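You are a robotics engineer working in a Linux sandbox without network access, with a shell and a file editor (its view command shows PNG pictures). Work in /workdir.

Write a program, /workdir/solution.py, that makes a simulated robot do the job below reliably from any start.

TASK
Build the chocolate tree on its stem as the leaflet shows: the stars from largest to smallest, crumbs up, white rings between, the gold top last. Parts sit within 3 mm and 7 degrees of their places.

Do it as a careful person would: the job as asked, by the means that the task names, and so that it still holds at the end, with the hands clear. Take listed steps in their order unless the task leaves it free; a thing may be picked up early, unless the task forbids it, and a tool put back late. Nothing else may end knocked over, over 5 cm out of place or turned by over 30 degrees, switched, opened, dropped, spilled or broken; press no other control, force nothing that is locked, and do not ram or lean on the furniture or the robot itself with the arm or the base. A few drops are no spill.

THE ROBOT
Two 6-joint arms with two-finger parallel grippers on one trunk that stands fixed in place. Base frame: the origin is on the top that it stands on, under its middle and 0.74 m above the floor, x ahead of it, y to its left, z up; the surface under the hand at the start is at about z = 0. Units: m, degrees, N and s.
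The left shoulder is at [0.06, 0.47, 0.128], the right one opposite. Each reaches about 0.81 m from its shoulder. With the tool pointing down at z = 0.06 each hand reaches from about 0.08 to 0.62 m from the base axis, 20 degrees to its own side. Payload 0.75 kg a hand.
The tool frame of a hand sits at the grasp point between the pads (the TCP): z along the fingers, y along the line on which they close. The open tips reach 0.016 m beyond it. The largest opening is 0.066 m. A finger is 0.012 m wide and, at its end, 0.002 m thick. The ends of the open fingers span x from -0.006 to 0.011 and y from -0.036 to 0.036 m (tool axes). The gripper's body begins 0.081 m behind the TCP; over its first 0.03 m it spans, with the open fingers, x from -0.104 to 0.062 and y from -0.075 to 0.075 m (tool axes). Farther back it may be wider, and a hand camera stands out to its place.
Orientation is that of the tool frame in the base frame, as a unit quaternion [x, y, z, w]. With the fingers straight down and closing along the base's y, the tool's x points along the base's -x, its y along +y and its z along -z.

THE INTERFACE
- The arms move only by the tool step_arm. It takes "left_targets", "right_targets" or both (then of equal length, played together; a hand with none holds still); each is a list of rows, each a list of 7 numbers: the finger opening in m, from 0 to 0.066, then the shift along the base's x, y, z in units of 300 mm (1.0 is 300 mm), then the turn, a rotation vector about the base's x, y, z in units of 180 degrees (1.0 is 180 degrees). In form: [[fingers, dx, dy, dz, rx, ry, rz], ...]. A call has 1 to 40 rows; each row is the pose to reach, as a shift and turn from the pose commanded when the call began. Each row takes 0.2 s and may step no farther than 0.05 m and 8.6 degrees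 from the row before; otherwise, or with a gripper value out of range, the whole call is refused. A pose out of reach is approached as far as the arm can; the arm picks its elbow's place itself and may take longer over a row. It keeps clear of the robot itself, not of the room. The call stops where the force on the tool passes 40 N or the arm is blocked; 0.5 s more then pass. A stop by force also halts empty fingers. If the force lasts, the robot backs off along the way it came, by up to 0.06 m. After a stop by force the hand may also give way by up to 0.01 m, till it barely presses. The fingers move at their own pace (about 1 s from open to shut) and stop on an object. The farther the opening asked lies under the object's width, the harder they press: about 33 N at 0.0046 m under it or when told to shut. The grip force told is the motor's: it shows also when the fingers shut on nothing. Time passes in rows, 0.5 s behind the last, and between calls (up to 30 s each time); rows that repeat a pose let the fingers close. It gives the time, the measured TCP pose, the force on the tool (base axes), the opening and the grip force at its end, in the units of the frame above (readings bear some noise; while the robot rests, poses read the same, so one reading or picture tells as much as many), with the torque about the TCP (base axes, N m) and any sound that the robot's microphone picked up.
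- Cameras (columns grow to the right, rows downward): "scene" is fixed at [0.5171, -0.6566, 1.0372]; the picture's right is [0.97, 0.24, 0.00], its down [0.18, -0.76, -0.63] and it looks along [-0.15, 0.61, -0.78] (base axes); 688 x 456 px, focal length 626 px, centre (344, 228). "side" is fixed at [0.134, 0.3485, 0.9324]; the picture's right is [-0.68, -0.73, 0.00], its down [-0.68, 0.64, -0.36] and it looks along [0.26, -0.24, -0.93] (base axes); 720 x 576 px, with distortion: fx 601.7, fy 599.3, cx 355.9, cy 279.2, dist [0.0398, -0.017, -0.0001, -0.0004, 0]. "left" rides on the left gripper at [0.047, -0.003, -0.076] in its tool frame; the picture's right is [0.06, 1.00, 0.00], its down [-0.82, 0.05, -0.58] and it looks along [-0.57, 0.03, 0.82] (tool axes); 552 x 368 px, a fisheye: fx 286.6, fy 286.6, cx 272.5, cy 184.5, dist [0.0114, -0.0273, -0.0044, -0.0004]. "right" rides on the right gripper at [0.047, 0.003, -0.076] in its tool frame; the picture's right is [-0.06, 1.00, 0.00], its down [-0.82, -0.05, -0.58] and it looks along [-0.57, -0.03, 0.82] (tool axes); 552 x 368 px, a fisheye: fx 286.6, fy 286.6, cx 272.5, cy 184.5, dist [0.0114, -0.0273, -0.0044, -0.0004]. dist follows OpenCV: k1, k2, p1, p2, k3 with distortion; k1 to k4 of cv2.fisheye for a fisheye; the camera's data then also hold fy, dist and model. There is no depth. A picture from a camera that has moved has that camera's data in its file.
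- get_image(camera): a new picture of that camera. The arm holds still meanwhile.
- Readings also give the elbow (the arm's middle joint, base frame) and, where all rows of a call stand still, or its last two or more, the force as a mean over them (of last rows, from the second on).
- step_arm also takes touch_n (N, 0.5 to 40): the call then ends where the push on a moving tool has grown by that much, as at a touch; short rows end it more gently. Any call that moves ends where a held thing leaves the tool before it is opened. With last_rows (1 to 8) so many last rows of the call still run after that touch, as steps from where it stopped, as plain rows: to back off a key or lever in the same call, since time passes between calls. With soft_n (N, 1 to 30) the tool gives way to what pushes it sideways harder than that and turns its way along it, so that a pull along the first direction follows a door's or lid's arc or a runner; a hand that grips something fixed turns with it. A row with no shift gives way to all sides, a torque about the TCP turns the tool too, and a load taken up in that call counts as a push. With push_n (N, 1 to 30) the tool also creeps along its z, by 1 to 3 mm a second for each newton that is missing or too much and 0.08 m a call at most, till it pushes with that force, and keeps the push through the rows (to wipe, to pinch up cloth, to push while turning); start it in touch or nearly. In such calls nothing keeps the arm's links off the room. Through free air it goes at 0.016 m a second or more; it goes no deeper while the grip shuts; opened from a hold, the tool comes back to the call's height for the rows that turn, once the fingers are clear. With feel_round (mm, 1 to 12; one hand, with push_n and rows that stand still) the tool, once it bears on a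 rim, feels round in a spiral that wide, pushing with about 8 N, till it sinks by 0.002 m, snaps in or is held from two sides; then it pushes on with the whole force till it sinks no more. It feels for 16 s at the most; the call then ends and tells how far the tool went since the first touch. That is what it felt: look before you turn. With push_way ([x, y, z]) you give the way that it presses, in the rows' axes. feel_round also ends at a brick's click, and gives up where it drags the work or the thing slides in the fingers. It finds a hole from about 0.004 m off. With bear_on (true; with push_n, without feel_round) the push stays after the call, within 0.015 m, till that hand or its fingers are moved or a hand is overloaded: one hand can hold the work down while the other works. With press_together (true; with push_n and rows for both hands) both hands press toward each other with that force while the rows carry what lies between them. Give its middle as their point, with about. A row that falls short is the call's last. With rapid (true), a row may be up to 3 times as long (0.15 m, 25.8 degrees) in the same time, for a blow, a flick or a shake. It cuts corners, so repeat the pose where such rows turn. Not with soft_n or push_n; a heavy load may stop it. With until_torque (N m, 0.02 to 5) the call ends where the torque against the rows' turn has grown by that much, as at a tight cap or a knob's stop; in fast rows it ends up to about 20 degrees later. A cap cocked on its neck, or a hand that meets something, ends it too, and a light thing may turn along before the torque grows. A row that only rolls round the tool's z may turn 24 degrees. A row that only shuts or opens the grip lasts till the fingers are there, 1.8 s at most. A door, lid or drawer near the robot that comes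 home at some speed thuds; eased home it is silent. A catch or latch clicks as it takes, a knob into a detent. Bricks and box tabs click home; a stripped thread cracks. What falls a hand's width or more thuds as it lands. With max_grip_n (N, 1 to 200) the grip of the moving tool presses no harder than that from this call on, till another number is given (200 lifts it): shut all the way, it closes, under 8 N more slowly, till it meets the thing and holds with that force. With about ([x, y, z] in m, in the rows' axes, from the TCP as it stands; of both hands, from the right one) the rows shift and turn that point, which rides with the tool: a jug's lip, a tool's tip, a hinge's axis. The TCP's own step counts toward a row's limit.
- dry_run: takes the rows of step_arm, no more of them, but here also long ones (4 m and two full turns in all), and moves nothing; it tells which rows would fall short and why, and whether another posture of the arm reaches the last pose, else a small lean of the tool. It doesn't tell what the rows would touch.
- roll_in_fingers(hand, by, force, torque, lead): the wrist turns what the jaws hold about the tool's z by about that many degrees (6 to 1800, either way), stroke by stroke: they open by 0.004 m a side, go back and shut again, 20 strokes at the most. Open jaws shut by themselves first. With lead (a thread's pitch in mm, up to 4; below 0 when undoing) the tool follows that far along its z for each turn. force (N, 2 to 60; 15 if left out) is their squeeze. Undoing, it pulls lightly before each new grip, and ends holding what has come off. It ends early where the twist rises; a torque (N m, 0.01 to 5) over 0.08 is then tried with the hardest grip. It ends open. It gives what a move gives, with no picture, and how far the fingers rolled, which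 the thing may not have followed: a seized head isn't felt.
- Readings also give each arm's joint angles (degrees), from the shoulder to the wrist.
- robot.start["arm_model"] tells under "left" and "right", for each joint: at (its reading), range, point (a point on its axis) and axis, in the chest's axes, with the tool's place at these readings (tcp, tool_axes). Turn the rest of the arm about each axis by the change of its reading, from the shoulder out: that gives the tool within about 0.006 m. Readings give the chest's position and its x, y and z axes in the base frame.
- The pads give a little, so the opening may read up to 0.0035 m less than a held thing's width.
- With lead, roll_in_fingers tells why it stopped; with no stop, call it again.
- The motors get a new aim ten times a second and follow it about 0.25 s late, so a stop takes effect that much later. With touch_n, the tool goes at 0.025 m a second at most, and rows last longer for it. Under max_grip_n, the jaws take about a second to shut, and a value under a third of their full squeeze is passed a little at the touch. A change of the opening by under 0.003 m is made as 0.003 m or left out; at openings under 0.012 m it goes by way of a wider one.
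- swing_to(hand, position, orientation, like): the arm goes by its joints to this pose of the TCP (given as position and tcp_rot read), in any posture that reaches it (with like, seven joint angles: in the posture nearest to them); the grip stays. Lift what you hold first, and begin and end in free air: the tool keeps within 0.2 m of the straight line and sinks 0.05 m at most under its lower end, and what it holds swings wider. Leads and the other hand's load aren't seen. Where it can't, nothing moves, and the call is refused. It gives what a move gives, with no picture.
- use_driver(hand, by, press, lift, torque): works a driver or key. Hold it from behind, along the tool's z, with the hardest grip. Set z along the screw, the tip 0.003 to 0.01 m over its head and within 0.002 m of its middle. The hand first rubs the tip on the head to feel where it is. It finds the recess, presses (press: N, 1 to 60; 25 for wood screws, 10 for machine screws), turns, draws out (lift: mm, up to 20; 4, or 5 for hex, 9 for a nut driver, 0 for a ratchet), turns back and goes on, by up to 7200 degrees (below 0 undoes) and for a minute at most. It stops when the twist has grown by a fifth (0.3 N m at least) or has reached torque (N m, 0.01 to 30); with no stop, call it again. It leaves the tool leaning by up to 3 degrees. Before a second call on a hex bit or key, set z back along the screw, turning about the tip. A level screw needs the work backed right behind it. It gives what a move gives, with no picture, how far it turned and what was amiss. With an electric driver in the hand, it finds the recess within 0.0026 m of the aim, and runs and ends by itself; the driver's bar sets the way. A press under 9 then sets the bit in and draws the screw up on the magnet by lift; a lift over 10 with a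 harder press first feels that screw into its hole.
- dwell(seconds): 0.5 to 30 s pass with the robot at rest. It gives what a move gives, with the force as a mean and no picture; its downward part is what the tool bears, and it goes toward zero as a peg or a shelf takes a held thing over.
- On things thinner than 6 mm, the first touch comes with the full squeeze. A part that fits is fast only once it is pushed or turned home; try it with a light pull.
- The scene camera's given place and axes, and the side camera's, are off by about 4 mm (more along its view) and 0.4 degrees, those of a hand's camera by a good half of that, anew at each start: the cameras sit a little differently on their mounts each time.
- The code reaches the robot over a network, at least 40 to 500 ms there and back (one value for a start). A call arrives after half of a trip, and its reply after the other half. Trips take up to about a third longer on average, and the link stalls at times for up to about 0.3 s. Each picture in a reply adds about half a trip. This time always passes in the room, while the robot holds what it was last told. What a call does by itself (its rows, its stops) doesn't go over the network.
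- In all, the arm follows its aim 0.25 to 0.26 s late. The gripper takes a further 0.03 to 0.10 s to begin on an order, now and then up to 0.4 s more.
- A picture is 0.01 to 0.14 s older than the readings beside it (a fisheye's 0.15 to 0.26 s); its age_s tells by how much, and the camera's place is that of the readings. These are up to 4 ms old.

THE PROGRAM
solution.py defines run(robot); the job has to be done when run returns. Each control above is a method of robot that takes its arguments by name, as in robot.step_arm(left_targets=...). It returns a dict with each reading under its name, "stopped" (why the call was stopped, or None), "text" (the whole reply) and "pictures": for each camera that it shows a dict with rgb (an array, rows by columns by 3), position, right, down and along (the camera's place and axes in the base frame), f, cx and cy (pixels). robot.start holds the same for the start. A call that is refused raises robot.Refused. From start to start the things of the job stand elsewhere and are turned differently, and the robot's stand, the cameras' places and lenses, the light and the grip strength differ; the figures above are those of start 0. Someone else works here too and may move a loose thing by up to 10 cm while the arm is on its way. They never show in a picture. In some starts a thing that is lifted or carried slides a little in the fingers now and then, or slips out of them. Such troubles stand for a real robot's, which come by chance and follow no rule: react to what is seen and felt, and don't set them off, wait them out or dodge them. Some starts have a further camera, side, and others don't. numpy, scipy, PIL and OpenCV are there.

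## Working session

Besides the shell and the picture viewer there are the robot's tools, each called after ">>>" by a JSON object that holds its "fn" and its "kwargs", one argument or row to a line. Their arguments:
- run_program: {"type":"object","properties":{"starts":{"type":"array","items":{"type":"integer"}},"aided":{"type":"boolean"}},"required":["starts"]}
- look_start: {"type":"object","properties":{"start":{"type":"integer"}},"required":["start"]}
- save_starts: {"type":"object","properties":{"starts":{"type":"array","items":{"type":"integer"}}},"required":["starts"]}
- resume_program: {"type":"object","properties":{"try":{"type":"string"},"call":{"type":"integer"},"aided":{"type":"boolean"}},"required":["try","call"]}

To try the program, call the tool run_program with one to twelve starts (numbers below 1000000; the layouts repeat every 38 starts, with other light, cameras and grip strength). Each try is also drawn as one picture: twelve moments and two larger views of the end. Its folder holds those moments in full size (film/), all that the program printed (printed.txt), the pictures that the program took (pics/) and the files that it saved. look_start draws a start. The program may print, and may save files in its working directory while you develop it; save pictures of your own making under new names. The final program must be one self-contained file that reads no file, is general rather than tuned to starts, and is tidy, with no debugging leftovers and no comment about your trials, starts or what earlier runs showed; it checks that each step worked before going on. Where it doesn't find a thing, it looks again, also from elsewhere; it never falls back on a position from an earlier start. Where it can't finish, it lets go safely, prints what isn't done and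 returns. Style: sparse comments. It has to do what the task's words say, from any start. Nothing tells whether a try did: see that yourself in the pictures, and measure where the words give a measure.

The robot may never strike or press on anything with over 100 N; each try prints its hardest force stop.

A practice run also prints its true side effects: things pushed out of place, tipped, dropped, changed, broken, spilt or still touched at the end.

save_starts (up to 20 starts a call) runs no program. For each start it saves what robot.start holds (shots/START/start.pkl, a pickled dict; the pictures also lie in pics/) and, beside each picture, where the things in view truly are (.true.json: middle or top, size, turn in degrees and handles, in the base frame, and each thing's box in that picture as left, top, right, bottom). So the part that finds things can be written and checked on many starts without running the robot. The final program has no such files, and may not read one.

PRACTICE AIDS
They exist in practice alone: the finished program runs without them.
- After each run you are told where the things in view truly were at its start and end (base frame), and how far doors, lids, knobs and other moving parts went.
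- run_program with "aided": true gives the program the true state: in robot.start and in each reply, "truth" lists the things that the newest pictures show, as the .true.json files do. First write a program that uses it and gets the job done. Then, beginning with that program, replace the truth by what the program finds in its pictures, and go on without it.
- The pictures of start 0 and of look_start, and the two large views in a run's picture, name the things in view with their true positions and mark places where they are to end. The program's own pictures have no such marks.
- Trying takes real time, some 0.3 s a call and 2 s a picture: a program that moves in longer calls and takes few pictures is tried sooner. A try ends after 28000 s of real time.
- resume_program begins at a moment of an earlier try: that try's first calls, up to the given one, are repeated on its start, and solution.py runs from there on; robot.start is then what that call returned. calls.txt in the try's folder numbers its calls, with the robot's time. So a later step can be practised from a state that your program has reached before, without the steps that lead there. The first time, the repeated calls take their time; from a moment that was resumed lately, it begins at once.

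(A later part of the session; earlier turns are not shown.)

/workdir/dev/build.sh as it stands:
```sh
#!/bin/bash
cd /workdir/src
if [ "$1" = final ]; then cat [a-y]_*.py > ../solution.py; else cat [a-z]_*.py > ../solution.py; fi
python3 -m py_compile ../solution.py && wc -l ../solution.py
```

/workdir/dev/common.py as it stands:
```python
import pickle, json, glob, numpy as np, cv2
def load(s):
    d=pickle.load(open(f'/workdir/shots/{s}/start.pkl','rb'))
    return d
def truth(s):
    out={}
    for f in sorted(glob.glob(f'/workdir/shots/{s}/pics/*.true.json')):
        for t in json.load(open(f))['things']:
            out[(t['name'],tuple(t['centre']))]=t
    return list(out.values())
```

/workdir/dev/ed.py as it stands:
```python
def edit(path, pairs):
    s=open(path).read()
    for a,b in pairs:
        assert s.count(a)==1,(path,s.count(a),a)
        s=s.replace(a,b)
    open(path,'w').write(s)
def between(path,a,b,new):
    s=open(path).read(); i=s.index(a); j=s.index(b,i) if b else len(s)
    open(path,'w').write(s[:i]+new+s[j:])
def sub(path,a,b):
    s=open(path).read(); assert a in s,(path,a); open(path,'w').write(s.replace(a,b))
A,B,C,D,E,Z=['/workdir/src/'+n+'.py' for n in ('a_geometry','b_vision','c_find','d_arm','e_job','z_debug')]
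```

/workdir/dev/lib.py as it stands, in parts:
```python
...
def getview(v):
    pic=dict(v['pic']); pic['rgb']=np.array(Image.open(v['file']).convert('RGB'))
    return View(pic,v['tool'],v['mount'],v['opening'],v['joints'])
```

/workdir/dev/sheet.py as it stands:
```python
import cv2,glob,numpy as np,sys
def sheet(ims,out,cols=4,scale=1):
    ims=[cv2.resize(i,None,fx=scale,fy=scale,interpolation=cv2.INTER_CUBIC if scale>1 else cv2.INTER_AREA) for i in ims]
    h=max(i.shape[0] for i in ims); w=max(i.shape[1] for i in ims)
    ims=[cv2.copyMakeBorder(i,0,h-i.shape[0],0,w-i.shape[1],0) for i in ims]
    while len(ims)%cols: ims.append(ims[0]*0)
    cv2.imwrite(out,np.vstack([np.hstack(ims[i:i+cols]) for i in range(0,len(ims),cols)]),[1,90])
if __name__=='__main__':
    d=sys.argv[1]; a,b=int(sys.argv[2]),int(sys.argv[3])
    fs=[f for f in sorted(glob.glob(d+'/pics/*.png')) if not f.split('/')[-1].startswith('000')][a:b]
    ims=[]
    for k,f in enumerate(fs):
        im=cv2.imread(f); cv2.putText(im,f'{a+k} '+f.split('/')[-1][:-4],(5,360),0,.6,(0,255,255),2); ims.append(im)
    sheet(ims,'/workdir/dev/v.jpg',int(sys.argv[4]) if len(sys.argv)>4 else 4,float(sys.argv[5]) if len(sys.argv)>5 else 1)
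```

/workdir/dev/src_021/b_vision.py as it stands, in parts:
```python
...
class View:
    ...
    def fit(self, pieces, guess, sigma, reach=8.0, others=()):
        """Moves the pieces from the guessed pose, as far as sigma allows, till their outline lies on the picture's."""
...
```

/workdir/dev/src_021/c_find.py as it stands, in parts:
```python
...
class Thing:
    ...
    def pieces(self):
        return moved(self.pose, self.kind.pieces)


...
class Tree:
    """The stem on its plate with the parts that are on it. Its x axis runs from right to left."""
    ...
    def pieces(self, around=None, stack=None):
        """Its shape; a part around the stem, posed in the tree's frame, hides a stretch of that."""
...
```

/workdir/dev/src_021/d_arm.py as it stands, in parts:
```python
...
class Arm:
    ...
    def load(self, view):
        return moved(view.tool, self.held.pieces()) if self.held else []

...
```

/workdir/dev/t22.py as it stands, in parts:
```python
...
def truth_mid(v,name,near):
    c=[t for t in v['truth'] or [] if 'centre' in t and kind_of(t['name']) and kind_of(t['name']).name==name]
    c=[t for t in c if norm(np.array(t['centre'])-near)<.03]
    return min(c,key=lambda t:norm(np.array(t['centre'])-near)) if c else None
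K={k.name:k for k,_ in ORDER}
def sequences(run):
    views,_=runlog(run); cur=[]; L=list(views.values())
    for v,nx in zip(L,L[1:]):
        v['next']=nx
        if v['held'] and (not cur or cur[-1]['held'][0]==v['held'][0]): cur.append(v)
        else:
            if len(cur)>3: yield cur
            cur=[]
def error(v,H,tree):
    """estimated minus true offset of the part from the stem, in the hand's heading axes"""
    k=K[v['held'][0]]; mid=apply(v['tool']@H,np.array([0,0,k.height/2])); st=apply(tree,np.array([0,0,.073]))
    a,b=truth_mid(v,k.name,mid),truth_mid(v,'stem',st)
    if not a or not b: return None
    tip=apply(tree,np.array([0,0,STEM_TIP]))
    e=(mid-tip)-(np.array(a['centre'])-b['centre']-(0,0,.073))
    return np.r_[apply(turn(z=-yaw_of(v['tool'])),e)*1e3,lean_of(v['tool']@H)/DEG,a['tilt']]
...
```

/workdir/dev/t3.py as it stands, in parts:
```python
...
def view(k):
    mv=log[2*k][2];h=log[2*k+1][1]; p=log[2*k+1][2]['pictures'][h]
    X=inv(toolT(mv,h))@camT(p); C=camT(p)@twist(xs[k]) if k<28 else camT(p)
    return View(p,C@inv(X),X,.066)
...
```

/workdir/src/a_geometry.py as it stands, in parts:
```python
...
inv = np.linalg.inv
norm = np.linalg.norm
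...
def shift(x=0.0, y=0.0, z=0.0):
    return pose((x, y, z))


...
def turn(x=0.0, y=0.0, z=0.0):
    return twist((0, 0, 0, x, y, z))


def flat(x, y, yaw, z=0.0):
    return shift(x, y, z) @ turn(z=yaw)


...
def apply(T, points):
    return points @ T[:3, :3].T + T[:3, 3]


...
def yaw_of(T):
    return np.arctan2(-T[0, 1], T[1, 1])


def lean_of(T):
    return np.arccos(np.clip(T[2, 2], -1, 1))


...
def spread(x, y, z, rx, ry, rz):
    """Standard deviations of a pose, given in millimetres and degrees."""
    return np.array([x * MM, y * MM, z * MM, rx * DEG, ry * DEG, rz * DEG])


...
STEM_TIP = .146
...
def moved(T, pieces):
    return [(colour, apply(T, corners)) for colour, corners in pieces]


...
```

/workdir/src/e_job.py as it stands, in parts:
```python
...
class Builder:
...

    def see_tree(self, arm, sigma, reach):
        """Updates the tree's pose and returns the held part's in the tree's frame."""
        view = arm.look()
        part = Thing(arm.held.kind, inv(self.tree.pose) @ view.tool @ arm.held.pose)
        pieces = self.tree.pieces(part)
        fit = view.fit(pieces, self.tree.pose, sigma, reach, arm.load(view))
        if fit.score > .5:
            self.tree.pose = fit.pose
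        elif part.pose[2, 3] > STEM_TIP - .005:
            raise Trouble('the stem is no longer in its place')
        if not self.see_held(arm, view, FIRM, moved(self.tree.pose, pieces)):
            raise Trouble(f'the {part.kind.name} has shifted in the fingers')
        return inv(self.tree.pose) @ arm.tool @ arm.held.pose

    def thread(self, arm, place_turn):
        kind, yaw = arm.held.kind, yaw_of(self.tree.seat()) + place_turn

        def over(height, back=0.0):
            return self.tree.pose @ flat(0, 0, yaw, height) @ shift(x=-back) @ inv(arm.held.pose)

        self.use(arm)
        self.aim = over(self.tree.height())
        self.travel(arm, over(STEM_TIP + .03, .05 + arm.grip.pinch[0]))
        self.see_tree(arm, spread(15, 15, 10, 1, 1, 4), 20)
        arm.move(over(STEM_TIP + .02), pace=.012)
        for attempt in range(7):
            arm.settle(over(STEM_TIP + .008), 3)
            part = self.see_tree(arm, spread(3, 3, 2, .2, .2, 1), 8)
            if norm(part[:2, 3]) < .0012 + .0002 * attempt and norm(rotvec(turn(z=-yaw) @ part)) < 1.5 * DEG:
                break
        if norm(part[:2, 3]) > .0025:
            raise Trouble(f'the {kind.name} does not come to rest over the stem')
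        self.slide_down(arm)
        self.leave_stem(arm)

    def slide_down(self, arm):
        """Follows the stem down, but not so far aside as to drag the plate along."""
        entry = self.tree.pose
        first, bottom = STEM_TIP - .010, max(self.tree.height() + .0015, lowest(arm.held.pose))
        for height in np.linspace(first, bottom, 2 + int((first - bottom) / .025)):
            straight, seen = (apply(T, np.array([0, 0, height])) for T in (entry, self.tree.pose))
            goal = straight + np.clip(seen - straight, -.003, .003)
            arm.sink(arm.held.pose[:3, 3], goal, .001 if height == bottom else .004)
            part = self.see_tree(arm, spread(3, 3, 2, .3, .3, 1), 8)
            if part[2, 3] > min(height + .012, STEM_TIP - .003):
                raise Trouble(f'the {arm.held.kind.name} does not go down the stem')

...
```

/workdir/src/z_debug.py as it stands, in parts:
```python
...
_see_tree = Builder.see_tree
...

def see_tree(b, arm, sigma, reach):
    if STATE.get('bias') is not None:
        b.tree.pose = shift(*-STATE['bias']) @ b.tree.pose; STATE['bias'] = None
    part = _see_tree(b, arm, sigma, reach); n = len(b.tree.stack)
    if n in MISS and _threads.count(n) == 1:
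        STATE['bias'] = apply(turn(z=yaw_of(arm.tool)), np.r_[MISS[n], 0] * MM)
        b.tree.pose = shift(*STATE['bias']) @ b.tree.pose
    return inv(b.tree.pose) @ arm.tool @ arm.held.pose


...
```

```bash
cd /workdir/dev; cat lib.py | head -60; cat > t28.py <<'EOF'
from t22 import *
rows=collections.defaultdict(list)
for d in sorted(sum((glob.glob(f'/workdir/runs/{p}_start*') for p in ['011','013','014','015','016','017','021','022']),[])):
    run=d.split('/')[-1]
    for seq in sequences(run):
        pre=[v for v in seq[:-1] if (P:=inv(v['next']['tree'])@v['tool']@v['next']['held'][1])[2,3]>STEM_TIP+.002 and norm(P[:2,3])<.003]
        if not pre: continue
        v=pre[-1]; tree=v['next']['tree']; H=v['next']['held'][1]; e=error(v,H,tree)
        if e is None or e[3]>5 or abs(e[0])>4.5: continue
        R=turn(z=-yaw_of(v['tool']))[:3,:3]
        lean=R@tree[:3,2]*146
        k=K[v['held'][0]]; mid=apply(v['tool']@H,np.array([0,0,k.height/2]))
        a,b=truth_mid(v,k.name,mid),truth_mid(v,'stem',apply(tree,np.array([0,0,.073])))
        ep=R@(mid-a['centre'])*1e3; eb=R@(tree[:3,3]-b['centre']+(0,0,.073))*1e3
        rows[k.name].append((run,np.r_[e[:3],lean[:2],ep,eb]))
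for k,l in rows.items():
    X=np.array([x for _,x in l]); print(k,len(X))
    print('  mean e',X[:,:3].mean(0),'sd',X[:,:3].std(0),' lean mean',X[:,3:5].mean(0),'sd',X[:,3:5].std(0))
    print('  part err',X[:,5:8].mean(0),X[:,5:8].std(0),' base err',X[:,8:].mean(0),X[:,8:].std(0))
    for j in (0,1):
        A=np.c_[X[:,3+j],np.ones(len(X))]; c=np.linalg.lstsq(A,X[:,j],rcond=None)[0]; print('  axis',j,'slope',c,'resid',(X[:,j]-A@c).std().round(2))
for run,x in rows['medium star']+rows['large star']:
    if abs(x[0])>2: print(run,x)
EOF
python3 t28.py
```

```text
import glob, pickle, json
exec(''.join(open(f).read() for f in sorted(glob.glob('/workdir/src/[a-y]_*.py'))))
from common import load, truth
from sheet import sheet
np.set_printoptions(suppress=True,linewidth=200,precision=2)
def toolT(r,h): return pose(r[h+'_position'],Rotation.from_quat(r[h+'_tcp_rot']).as_matrix())
def camT(p): return pose(p['position'],Rotation.from_matrix(np.column_stack([p['right'],p['down'],p['along']])).as_matrix())
def kind_of(name):
    if 'stem' in name: return STAND
    if 'ring' in name: return RING
    if 'gold' in name: return TOP
    for k in STARS:
        if name.split()[0]==k.name.split()[0]: return k
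def things(tr): return [(kind_of(t['name']),flat(*t['centre'][:2],t['yaw']*DEG)) for t in tr if kind_of(t['name'])]
def overlay(view,items,scale=2,crop=None,text=''):
    im=np.clip(view.rgb[:,:,::-1]*200,0,255).astype(np.uint8)
    im=cv2.resize(im,None,fx=scale,fy=scale,interpolation=cv2.INTER_CUBIC)
    for pieces,others in items:
        for q in view.expected_edges(pieces,list(others))[1]:
            cv2.circle(im,tuple(np.round(((q+.5)*scale-.5)*16).astype(int)),12,(0,255,0),-1,cv2.LINE_AA,4)
    if crop is not None:
        c,r=crop; c=np.round(c*scale).astype(int); r=int(r*scale); im=cv2.copyMakeBorder(im,r,r,r,r,0)[max(0,c[1]):c[1]+2*r,max(0,c[0]):c[0]+2*r].copy()
    cv2.putText(im,text,(4,im.shape[0]-6),0,.55,(0,255,255),1,cv2.LINE_AA)
    return im
KK=np.array([1e3]*3+[1/DEG]*3)
def finger_mount(view):
    """temporary"""
    return view.mount
from PIL import Image
def runlog(run):
    views,fits=pickle.load(open(f'/workdir/runs/{run}/log.pkl','rb'))
    files=sorted((f for f in glob.glob(f'/workdir/runs/{run}/pics/*.png') if not f.split('/')[-1].startswith('000_')),key=lambda f:int(f.split('/')[-1].split('_')[0]))
    for v in views: v['file']=files[v['n']-1] if v['n']<=len(files) else None
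    return {v['n']:v for v in views},fits
def getview(v):
    pic=dict(v['pic']); pic['rgb']=np.array(Image.open(v['file']).convert('RGB'))
    return View(pic,v['tool'],v['mount'],v['opening'],v['joints'])
largest star 69
  mean e [-0.27 -0.09  1.49] sd [0.65 0.52 0.41]  lean mean [0.19 0.  ] sd [0.43 0.39]
  part err [ 0.94 -0.08  1.04] [2.8  2.91 0.5 ]  base err [ 1.02 -0.   -0.44] [2.85 2.96 0.36]
  axis 0 slope [-0.79 -0.12] resid 0.55
  axis 1 slope [-0.66 -0.08] resid 0.45
white ring 288
  mean e [-1.01 -0.04  1.59] sd [0.85 0.61 0.73]  lean mean [ 0.54 -0.  ] sd [0.64 0.5 ]
  part err [-0.56  0.65  1.91] [2.58 3.06 0.88]  base err [-0.09  0.7   0.32] [2.53 3.09 0.53]
  axis 0 slope [-0.9  -0.52] resid 0.63
  axis 1 slope [-0.76 -0.04] resid 0.48
large star 72
  mean e [-0.32  0.08  1.07] sd [1.02 0.6  0.69]  lean mean [ 0.49 -0.16] sd [0.8  0.64]
  part err [0.45 0.52 0.65] [2.88 2.89 0.88]  base err [ 0.28  0.59 -0.42] [2.77 3.   0.55]
  axis 0 slope [-0.86  0.1 ] resid 0.75
  axis 1 slope [-0.47  0.01] resid 0.51
medium star 73
  mean e [-0.91  0.02  1.2 ] sd [0.99 0.56 0.5 ]  lean mean [0.91 0.02] sd [0.94 0.54]
  part err [0.83 0.72 1.14] [2.65 2.85 0.59]  base err [ 0.83  0.68 -0.05] [2.65 2.8  0.56]
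  axis 0 slope [-0.91 -0.08] resid 0.51
  axis 1 slope [-0.45  0.03] resid 0.51
small star 70
  mean e [-0.09  0.03  0.27] sd [0.74 0.7  0.42]  lean mean [ 0.2  -0.03] sd [0.69 0.68]
  part err [-0.04  0.17  0.58] [2.67 3.1  0.6 ]  base err [-0.15  0.17  0.32] [2.69 3.22 0.56]
  axis 0 slope [-0.81  0.08] resid 0.48
  axis 1 slope [-0.66  0.01] resid 0.53
smallest star 67
  mean e [0.05 0.07 0.11] sd [0.56 0.57 0.44]  lean mean [0.26 0.06] sd [0.52 0.52]
  part err [0.48 0.55 0.52] [2.69 3.01 0.59]  base err [0.18 0.42 0.41] [2.79 2.93 0.55]
  axis 0 slope [-0.44  0.16] resid 0.51
  axis 1 slope [-0.61  0.11] resid 0.48
gold top 2
  mean e [ 0.17 -0.39  0.25] sd [0.56 0.5  0.41]  lean mean [-0.19  0.37] sd [0.38 0.11]
  part err [0.41 1.42 0.4 ] [0.99 1.26 0.2 ]  base err [0.44 1.44 0.15] [1.17 0.87 0.21]
  axis 0 slope [-1.47 -0.12] resid 0.0
  axis 1 slope [-4.38  1.23] resid 0.0
014_start30 [-2.01 -0.26  1.71  1.86 -0.25 -0.41 -0.63  1.05 -0.25 -0.12 -0.65]
022_start27 [-3.03 -0.3   1.39  3.46  0.65  4.53  2.43  0.83  4.1   2.08 -0.52]
022_start28 [-3.46  0.64  1.07  2.86 -0.13  1.39  4.57  0.85  2.    4.07 -0.19]
022_start28 [-3.   -1.06  1.12  3.33  1.01  1.76  3.86  0.41  1.43  3.91 -0.67]
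022_start32 [-2.84  0.26  1.19  2.39 -0.46 -0.78  2.    1.8  -0.33  2.21  0.64]
011_start16 [ 2.3   1.39  0.26 -1.24 -0.6   2.88 -0.44  0.01  1.82 -1.23 -0.25]
014_start28 [-2.58 -0.    1.34  1.79 -0.02 -0.12  4.48  1.01  0.66  4.51 -0.32]
015_start29 [ 3.16 -0.02 -1.66  0.04  0.98  2.09  0.73 -2.14 -1.12 -0.23 -0.48]
016_start55 [-2.08  0.93  0.97  1.51 -0.85 -2.11 -4.97  0.51 -1.54 -5.05 -0.45]
021_start24 [-2.45 -0.16  0.7   1.66  0.9   3.53  1.44  0.76  4.31  0.7   0.08]
021_start24 [-2.43 -1.19  1.86  1.78  0.69 -0.91  3.42  1.45 -0.26  3.91 -0.4 ]
```

```bash
cd /workdir/dev; cat > t29.py <<'EOF'
from t22 import *
from multiprocessing import Pool
SIG=[.02,.05,.1,.15,.25]
def work(run):
    out=[]
    for seq in sequences(run):
        pre=[v for v in seq[:-1] if (P:=inv(v['next']['tree'])@v['tool']@v['next']['held'][1])[2,3]>STEM_TIP+.002 and norm(P[:2,3])<.003]
        if not pre: continue
        v=pre[-1]; tree=v['next']['tree']; H=v['next']['held'][1]; e=error(v,H,tree)
        if e is None or e[3]>5 or abs(e[0])>4.5 or not v['file']: continue
        k=K[v['held'][0]]; view=getview(v); t=Tree(); t.stack=[Thing(K[n],P) for n,P in v['stack']]
        level=flat(*tree[:2,3],yaw_of(tree),tree[2,3])
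        part=Thing(k,inv(level)@v['tool']@H); pieces=t.pieces(part); load=moved(v['tool']@H,k.pieces)
        r=[np.r_[e[:3],1]]
        for s in SIG:
            f=view.fit(pieces,level,spread(3,3,2,s,s,1),8,load)
            r.append(np.r_[error(v,H,f.pose)[:3],f.score])
        out.append((k.name,run,np.array(r)))
    return out
if __name__=='__main__':
    runs=[d.split('/')[-1] for d in sorted(sum((glob.glob(f'/workdir/runs/{p}_start*') for p in ['011','013','014','015','016','017','021','022']),[]))]
    res=sum(Pool(2).map(work,runs),[]); pickle.dump(res,open('t29.pkl','wb'))
    for k in K:
        X=np.array([r for n,_,r in res if n==k]); print(k,len(X))
        for j,s in enumerate(['old']+SIG):
            d=np.hypot(X[:,j,0],X[:,j,1])
            print('  ',s,'mean',X[:,j,:3].mean(0),'sd',X[:,j,:3].std(0),'p90/max',np.percentile(d,[90,100]),'score',np.percentile(X[:,j,3],[0,5,50]))
EOF
time python3 t29.py
```

```text
largest star 69
   old mean [-0.27 -0.09  1.49] sd [0.65 0.52 0.41] p90/max [1.48 2.19] score [1. 1. 1.]
   0.02 mean [-0.09 -0.08  1.49] sd [0.56 0.47 0.41] p90/max [1.06 1.76] score [0.94 0.94 0.99]
   0.05 mean [-0.1  -0.08  1.49] sd [0.56 0.47 0.41] p90/max [1.07 1.74] score [0.94 0.94 0.99]
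   0.1 mean [-0.11 -0.08  1.48] sd [0.55 0.46 0.41] p90/max [1.07 1.68] score [0.94 0.94 0.98]
   0.15 mean [-0.12 -0.07  1.48] sd [0.55 0.44 0.41] p90/max [1.09 1.62] score [0.94 0.94 0.98]
   0.25 mean [-0.16 -0.07  1.48] sd [0.55 0.42 0.41] p90/max [1.12 1.53] score [0.94 0.94 0.98]
white ring 288
   old mean [-1.01 -0.04  1.59] sd [0.85 0.61 0.73] p90/max [2.3  3.46] score [1. 1. 1.]
   0.02 mean [-0.59 -0.05  1.54] sd [0.64 0.48 0.75] p90/max [1.54 2.32] score [0.75 0.83 0.92]
   0.05 mean [-0.6  -0.05  1.54] sd [0.64 0.48 0.75] p90/max [1.56 2.31] score [0.75 0.83 0.92]
   0.1 mean [-0.62 -0.04  1.54] sd [0.67 0.48 0.74] p90/max [1.64 2.36] score [0.76 0.83 0.92]
   0.15 mean [-0.66 -0.04  1.55] sd [0.7  0.5  0.74] p90/max [1.72 2.54] score [0.76 0.83 0.92]
   0.25 mean [-0.71 -0.04  1.55] sd [0.79 0.56 0.73] p90/max [1.92 2.89] score [0.76 0.84 0.92]
large star 72
   old mean [-0.32  0.08  1.07] sd [1.02 0.6  0.69] p90/max [1.75 3.16] score [1. 1. 1.]
   0.02 mean [ 0.06 -0.05  1.12] sd [0.76 0.57 0.72] p90/max [1.26 3.23] score [0.79 0.81 0.85]
   0.05 mean [ 0.04 -0.04  1.12] sd [0.76 0.55 0.72] p90/max [1.24 3.21] score [0.79 0.81 0.85]
   0.1 mean [-0.01 -0.02  1.11] sd [0.77 0.52 0.72] p90/max [1.27 3.19] score [0.79 0.82 0.86]
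   0.15 mean [-0.09  0.01  1.11] sd [0.8  0.52 0.72] p90/max [1.3  3.17] score [0.8  0.82 0.86]
   0.25 mean [-0.25  0.03  1.11] sd [0.86 0.55 0.71] p90/max [1.46 3.17] score [0.81 0.82 0.86]
medium star 73
   old mean [-0.91  0.02  1.2 ] sd [0.99 0.56 0.5 ] p90/max [2.   3.52] score [1. 1. 1.]
   0.02 mean [-0.2   0.03  0.96] sd [0.51 0.55 0.64] p90/max [1.15 1.6 ] score [0.81 0.84 0.89]
   0.05 mean [-0.23  0.03  0.97] sd [0.51 0.54 0.64] p90/max [1.16 1.57] score [0.81 0.83 0.89]
   0.1 mean [-0.32  0.03  1.  ] sd [0.54 0.51 0.62] p90/max [1.26 1.61] score [0.81 0.84 0.89]
   0.15 mean [-0.44  0.02  1.03] sd [0.59 0.49 0.6 ] p90/max [1.34 1.75] score [0.81 0.85 0.9 ]
   0.25 mean [-0.65  0.02  1.09] sd [0.72 0.49 0.56] p90/max [1.69 2.27] score [0.82 0.85 0.9 ]
small star 70
   old mean [-0.09  0.03  0.27] sd [0.74 0.7  0.42] p90/max [1.35 3.7 ] score [1. 1. 1.]
   0.02 mean [0.05 0.01 0.25] sd [0.48 0.54 0.46] p90/max [1.01 1.85] score [0.81 0.85 0.94]
   0.05 mean [0.05 0.02 0.25] sd [0.48 0.52 0.46] p90/max [1.02 1.79] score [0.82 0.85 0.94]
   0.1 mean [0.07 0.03 0.24] sd [0.51 0.49 0.45] p90/max [1.04 1.64] score [0.82 0.87 0.94]
   0.15 mean [0.09 0.03 0.22] sd [0.54 0.48 0.45] p90/max [1.08 1.52] score [0.82 0.87 0.95]
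   0.25 mean [0.13 0.04 0.2 ] sd [0.62 0.51 0.45] p90/max [1.17 1.53] score [0.81 0.87 0.95]
smallest star 67
   old mean [0.05 0.07 0.11] sd [0.56 0.57 0.44] p90/max [1.11 1.55] score [1. 1. 1.]
   0.02 mean [0.19 0.12 0.07] sd [0.53 0.49 0.45] p90/max [1.06 1.87] score [0.84 0.89 0.95]
   0.05 mean [0.19 0.11 0.07] sd [0.53 0.49 0.45] p90/max [1.06 1.85] score [0.83 0.89 0.95]
   0.1 mean [0.19 0.09 0.07] sd [0.54 0.5  0.45] p90/max [1.04 1.79] score [0.83 0.89 0.96]
   0.15 mean [0.2  0.07 0.08] sd [0.55 0.52 0.44] p90/max [1.16 1.73] score [0.85 0.9  0.96]
   0.25 mean [0.21 0.05 0.07] sd [0.59 0.57 0.44] p90/max [1.23 1.64] score [0.86 0.91 0.96]
gold top 2
   old mean [ 0.17 -0.39  0.25] sd [0.56 0.5  0.41] p90/max [1.08 1.15] score [1. 1. 1.]
   0.02 mean [ 0.03 -0.11  0.2 ] sd [0.28 0.41 0.36] p90/max [0.59 0.61] score [0.96 0.96 0.97]
   0.05 mean [ 0.06 -0.14  0.2 ] sd [0.3  0.4  0.36] p90/max [0.63 0.66] score [0.96 0.96 0.97]
   0.1 mean [ 0.14 -0.21  0.17] sd [0.35 0.38 0.39] p90/max [0.72 0.77] score [0.96 0.96 0.97]
   0.15 mean [ 0.22 -0.27  0.16] sd [0.4  0.37 0.39] p90/max [0.83 0.9 ] score [0.96 0.96 0.97]
   0.25 mean [ 0.33 -0.33  0.13] sd [0.46 0.35 0.4 ] p90/max [0.95 1.05] score [0.96 0.96 0.97]
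real	0m54.760s
user	1m44.926s
sys	0m1.353s
```

```bash
cd /workdir/dev; cat > t30.py <<'EOF'
from t22 import *
from multiprocessing import Pool
def level(T): return flat(*T[:2,3],yaw_of(T),T[2,3])
def work(run):
    out=[]
    for seq in sequences(run):
        near=[v for v in seq if norm((inv(v['tree'])@v['tool']@v['held'][1])[:2,3])<.06 and v['file']]
        for i,v in enumerate(near):
            k=K[v['held'][0]]; H=v['held'][1]; view=getview(v); t=Tree(); t.stack=[Thing(K[n],P) for n,P in v['stack']]
            P=inv(v['tree'])@v['tool']@H; first=P[2,3]>STEM_TIP+.02
            part=Thing(k,P); pieces=t.pieces(part); load=moved(v['tool']@H,k.pieces)
            if first:
                a=view.fit(pieces,v['tree'],spread(15,15,10,1,1,4),20,load); b=view.fit(pieces,level(v['tree']),spread(15,15,10,.07,.07,4),20,load)
            elif P[2,3]<STEM_TIP and i%2:
                a=view.fit(pieces,v['tree'],spread(3,3,2,.3,.3,1),8,load); b=view.fit(pieces,level(v['tree']),spread(3,3,2,.07,.07,1),8,load)
            else: continue
            da,db=[(inv(f.pose)@v['tool']@H)[:3,3]*1e3 for f in (a,b)]
            out.append((run,v['n'],k.name,first,np.r_[a.score,b.score,da,db]))
    return out
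if __name__=='__main__':
    runs=[d.split('/')[-1] for d in sorted(sum((glob.glob(f'/workdir/runs/{p}_start*') for p in ['016','017','018','022']),[]))]
    res=sum(Pool(2).map(work,runs),[])
    for first in (True,False):
        X=np.array([r[4] for r in res if r[3]==first]); print(first,len(X),'scores',np.percentile(X[:,0],[0,1,5,50]),np.percentile(X[:,1],[0,1,5,50]))
        print('  diff',np.percentile(abs(X[:,2:5]-X[:,5:8]),[50,95,100],axis=0))
        if not first: print('  offsets on stem',np.percentile(np.hypot(X[:,2],X[:,3]),[50,90,99]),np.percentile(np.hypot(X[:,5],X[:,6]),[50,90,99]))
    for r in res:
        if r[4][1]<.68: print(r)
EOF
time python3 t30.py
```

```text
True 389 scores [0.68 0.85 0.87 0.94] [0.82 0.83 0.85 0.92]
  diff [[0.53 0.6  0.12]
 [2.13 2.25 0.52]
 [4.87 4.41 3.48]]
False 615 scores [0.19 0.67 0.73 0.9 ] [0.2  0.66 0.72 0.89]
  diff [[0.16 0.13 0.07]
 [0.78 0.89 0.42]
 [1.54 1.91 2.35]]
  offsets on stem [0.52 1.1  1.73] [0.44 0.93 2.16]
('016_start64', 67, 'white ring', np.False_, array([ 0.68,  0.67,  0.25, -0.19, 64.37,  0.28, -0.18, 64.31]))
('016_start67', 58, 'white ring', np.False_, array([ 0.66,  0.65,  0.05, -0.04, 64.14,  0.06, -0.05, 64.15]))
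('017_start11', 71, 'white ring', np.False_, array([ 0.71,  0.67,  0.4 , -0.17, 64.17,  0.39, -0.18, 64.13]))
('017_start2', 65, 'white ring', np.False_, array([ 0.64,  0.64, -0.51, -0.07, 89.95, -0.46, -0.07, 89.88]))
('017_start2', 116, 'white ring', np.False_, array([  0.8 ,   0.67,   1.03,  -0.16, 114.96,  -0.21,  -0.08, 115.  ]))
('017_start6', 98, 'white ring', np.False_, array([ 0.65,  0.66, -0.06, -0.  , 87.51,  0.04,  0.02, 87.68]))
('017_start9', 104, 'white ring', np.False_, array([  0.8 ,   0.62,   0.84,   0.7 , 116.37,   0.06,   0.5 , 115.75]))
('018_start121', 60, 'white ring', np.False_, array([ 0.64,  0.65,  0.26, -0.15, 64.08,  0.22, -0.17, 64.12]))
('018_start131', 37, 'white ring', np.False_, array([  0.79,   0.67,  -0.97,   0.28, 116.25,   0.06,   0.07, 116.12]))
('022_start24', 45, 'white ring', np.False_, array([ 0.68,  0.67, -0.29, -0.09, 78.28, -0.44, -0.17, 77.98]))
('022_start28', 137, 'small star', np.False_, array([  0.3 ,   0.32,  -8.79,  -0.93, 113.86,  -8.89,   0.43, 113.62]))
('022_start31', 54, 'large star', np.False_, array([ 0.19,  0.2 ,  4.13, 10.71, 77.03,  3.4 , 11.15, 78.26]))
('022_start33', 58, 'white ring', np.False_, array([ 0.68,  0.67,  0.08,  0.06, 78.75, -0.02, -0.01, 78.55]))
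('022_start33', 118, 'small star', np.False_, array([  0.84,   0.68,  -0.3 ,   0.34, 115.45,  -0.75,  -0.46, 114.77]))
real	0m58.989s
user	1m34.834s
sys	0m3.502s
```

```bash
cd /workdir/dev; cat > p2.py <<'EOF'
from ed import *
edit(E, [
('''    def see_tree(self, arm, sigma, reach):
        """Updates the tree's pose and returns the held part's in the tree's frame."""
''', '''    def see_tree(self, arm, sigma=spread(3, 3, 2, .07, .07, 1), reach=8):
        """Updates the tree's pose, taken to be upright, and returns the held part's in the tree's frame."""
'''),
("""        fit = view.fit(pieces, self.tree.pose, sigma, reach, arm.load(view))
""", """        fit = view.fit(pieces, upright(self.tree.pose), sigma, reach, arm.load(view))
"""),
("self.see_tree(arm, spread(15, 15, 10, 1, 1, 4), 20)", "self.see_tree(arm, spread(15, 15, 10, .07, .07, 4), 20)"),
("self.see_tree(arm, spread(3, 3, 2, .2, .2, 1), 8)", "self.see_tree(arm)"),
("self.see_tree(arm, spread(3, 3, 2, .3, .3, 1), 8)", "self.see_tree(arm)"),
])
edit(A, [("""def lean_of(T):
""", """def upright(T):
    return shift(*T[:3, 3]) @ turn(z=yaw_of(T))


def lean_of(T):
""")])
edit(Z, [("def see_tree(b, arm, sigma, reach):", "def see_tree(b, arm, *a):"), ("part = _see_tree(b, arm, sigma, reach)", "part = _see_tree(b, arm, *a)")])
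EOF
python3 p2.py; ./build.sh; awk '$1>=785 && $1<=995' ../runs/022_start32/log.txt | cut -c1-150 | grep -v TRUTH
```

```text
1679 ../solution.py
  785    #102 see_stack c2 n291 s0.94 [-0.1  0.7 -2.4 -0.4 -0.2  0.1]
  785    #102 measure c1 n50 s0.90 [ 0.1 -0.1  0.9  0.1 -0.1  0.4]
  785    #102 measure c1 n65 s0.94 [ 0.3 -0.2 -0.4  0.4 -0.3 -0.2]
  785    #102 measure c1 n36 s0.86 [ 0.1 -0.2  0.1 -0.  -0.2  0. ]
  785    #102 measure c1 n31 s0.87 [ 0.4 -0.1  0.4  0.1  0.   0.1]
  785  STACK True [-0.1, 0.9, 0.7, 0.4]
  785  INSPECT True 7 [ 0.   0.  98.4  0.   0.  30.4] tree [236.5  19.1  -1.5   0.1   0.2  90.8]
  785 PLAN call 382 white ring right 0.028 tilt -6 cost 1.8 [ 315.9 -138.5] False 
  799    settle [ 0.   0.  -0.2  0.2  0.1  0. ]
  799    #104 take_hold c3 n93 s0.91 [-0.4 -0.7  3.3  0.  -0.  -0. ]
  800    grip 0.042 0.0418 0.0 [-1.4  0.3 -2.2 -0.   0.5 -0. ]
  803    sink True 2 [-0.7  0.   0.7] F [-0.3  1.1  4.5]
  804    grip 0.0 0.0263 32.8 [ 0.1 -0.2 -0.3 -0.   0.   0. ]
  806    #105 see_held c3 n73 s1.00 [-0.3  0.3  1.  -0.2 -0.1 -0.3]
  806  held off nominal [ 0.4 -0.2  0.3 -0.8 -0.1 -0.6]
  817    #106 see_tree c2 n231 s0.93 [-1.4 -0.1  1.5  0.7  0.7 -0.2]
  817    #106 see_held c3 n70 s1.00 [-0.  -0.  -0.1 -0.   0.  -0. ]
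  817   part in tree [  26.6   45.8  177.    -0.7    0.3 -120.2] F [0.6 1.3 4. ]
  826    settle [0.2 0.  0.9 0.  0.3 0. ]
  826    #107 see_tree c2 n286 s0.97 [ 0.2  0.3  0.3 -0.1 -0.3  0.1]
  826    #107 see_held c3 n73 s1.00 [ 0.  -0.   0.1 -0.   0.  -0. ]
  826   part in tree [  -3.1   -5.1  154.8    0.6   -0.2 -120. ] F [-1.4 -2.5  2.7]
  831    sink True 3 [ 3.1 -0.5  2.4] F [ 3.9  1.7 16. ]
  831    #108 see_tree c2 n298 s0.95 [ 0.5 -0.3  0.2 -0.2 -0.3 -0. ]
  831    #108 see_held c3 n71 s0.31 [-0.5  0.3 -0.2  0.  -0.  -0. ]
  831 TROUBLE call 406 the white ring has shifted in the fingers
  834    grip 0.066 0.0655 0.1 [ 0.  0.  0. -0. -0.  0.]
  893 map [('smallest star', [306.0, 327.0, -1.0, 10.0]), ('gold top', [357.0, -235.0, -1.0, 124.0])]
  906    #116 see_tree c2 n249 s0.93 [-0.4  1.6 -0.4  0.8 -0.6  0. ]
  906    #116 see_held c3 n71 s0.23 [ 1.2  0.3 -0.2 -0.   0.   0. ]
  906 TROUBLE call 438 the white ring has shifted in the fingers
  909    grip 0.066 0.0655 0.0 [ 0.  -0.1  0.   0.  -0.  -0. ]
  966 map [('smallest star', [306.0, 326.0, -1.0, 10.0]), ('gold top', [357.0, -235.0, -0.0, 126.0])]
  978    #124 see_held c3 n73 s0.18 [-0.3 -0.3 -0.1  0.  -0.   0. ]
  987    sink False 6 [0.4 0.6 4.9] F [-0.1 -0.3  5.9]
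  989    grip 0.044000000000000004 0.0439 0.2 [-3.  -0.5 -5.2 -0.6  0.6  0.2]
  991 PLAN call 477 white ring right 0.028 tilt 8 cost 2.0 [370.4 -59.4] False 
```

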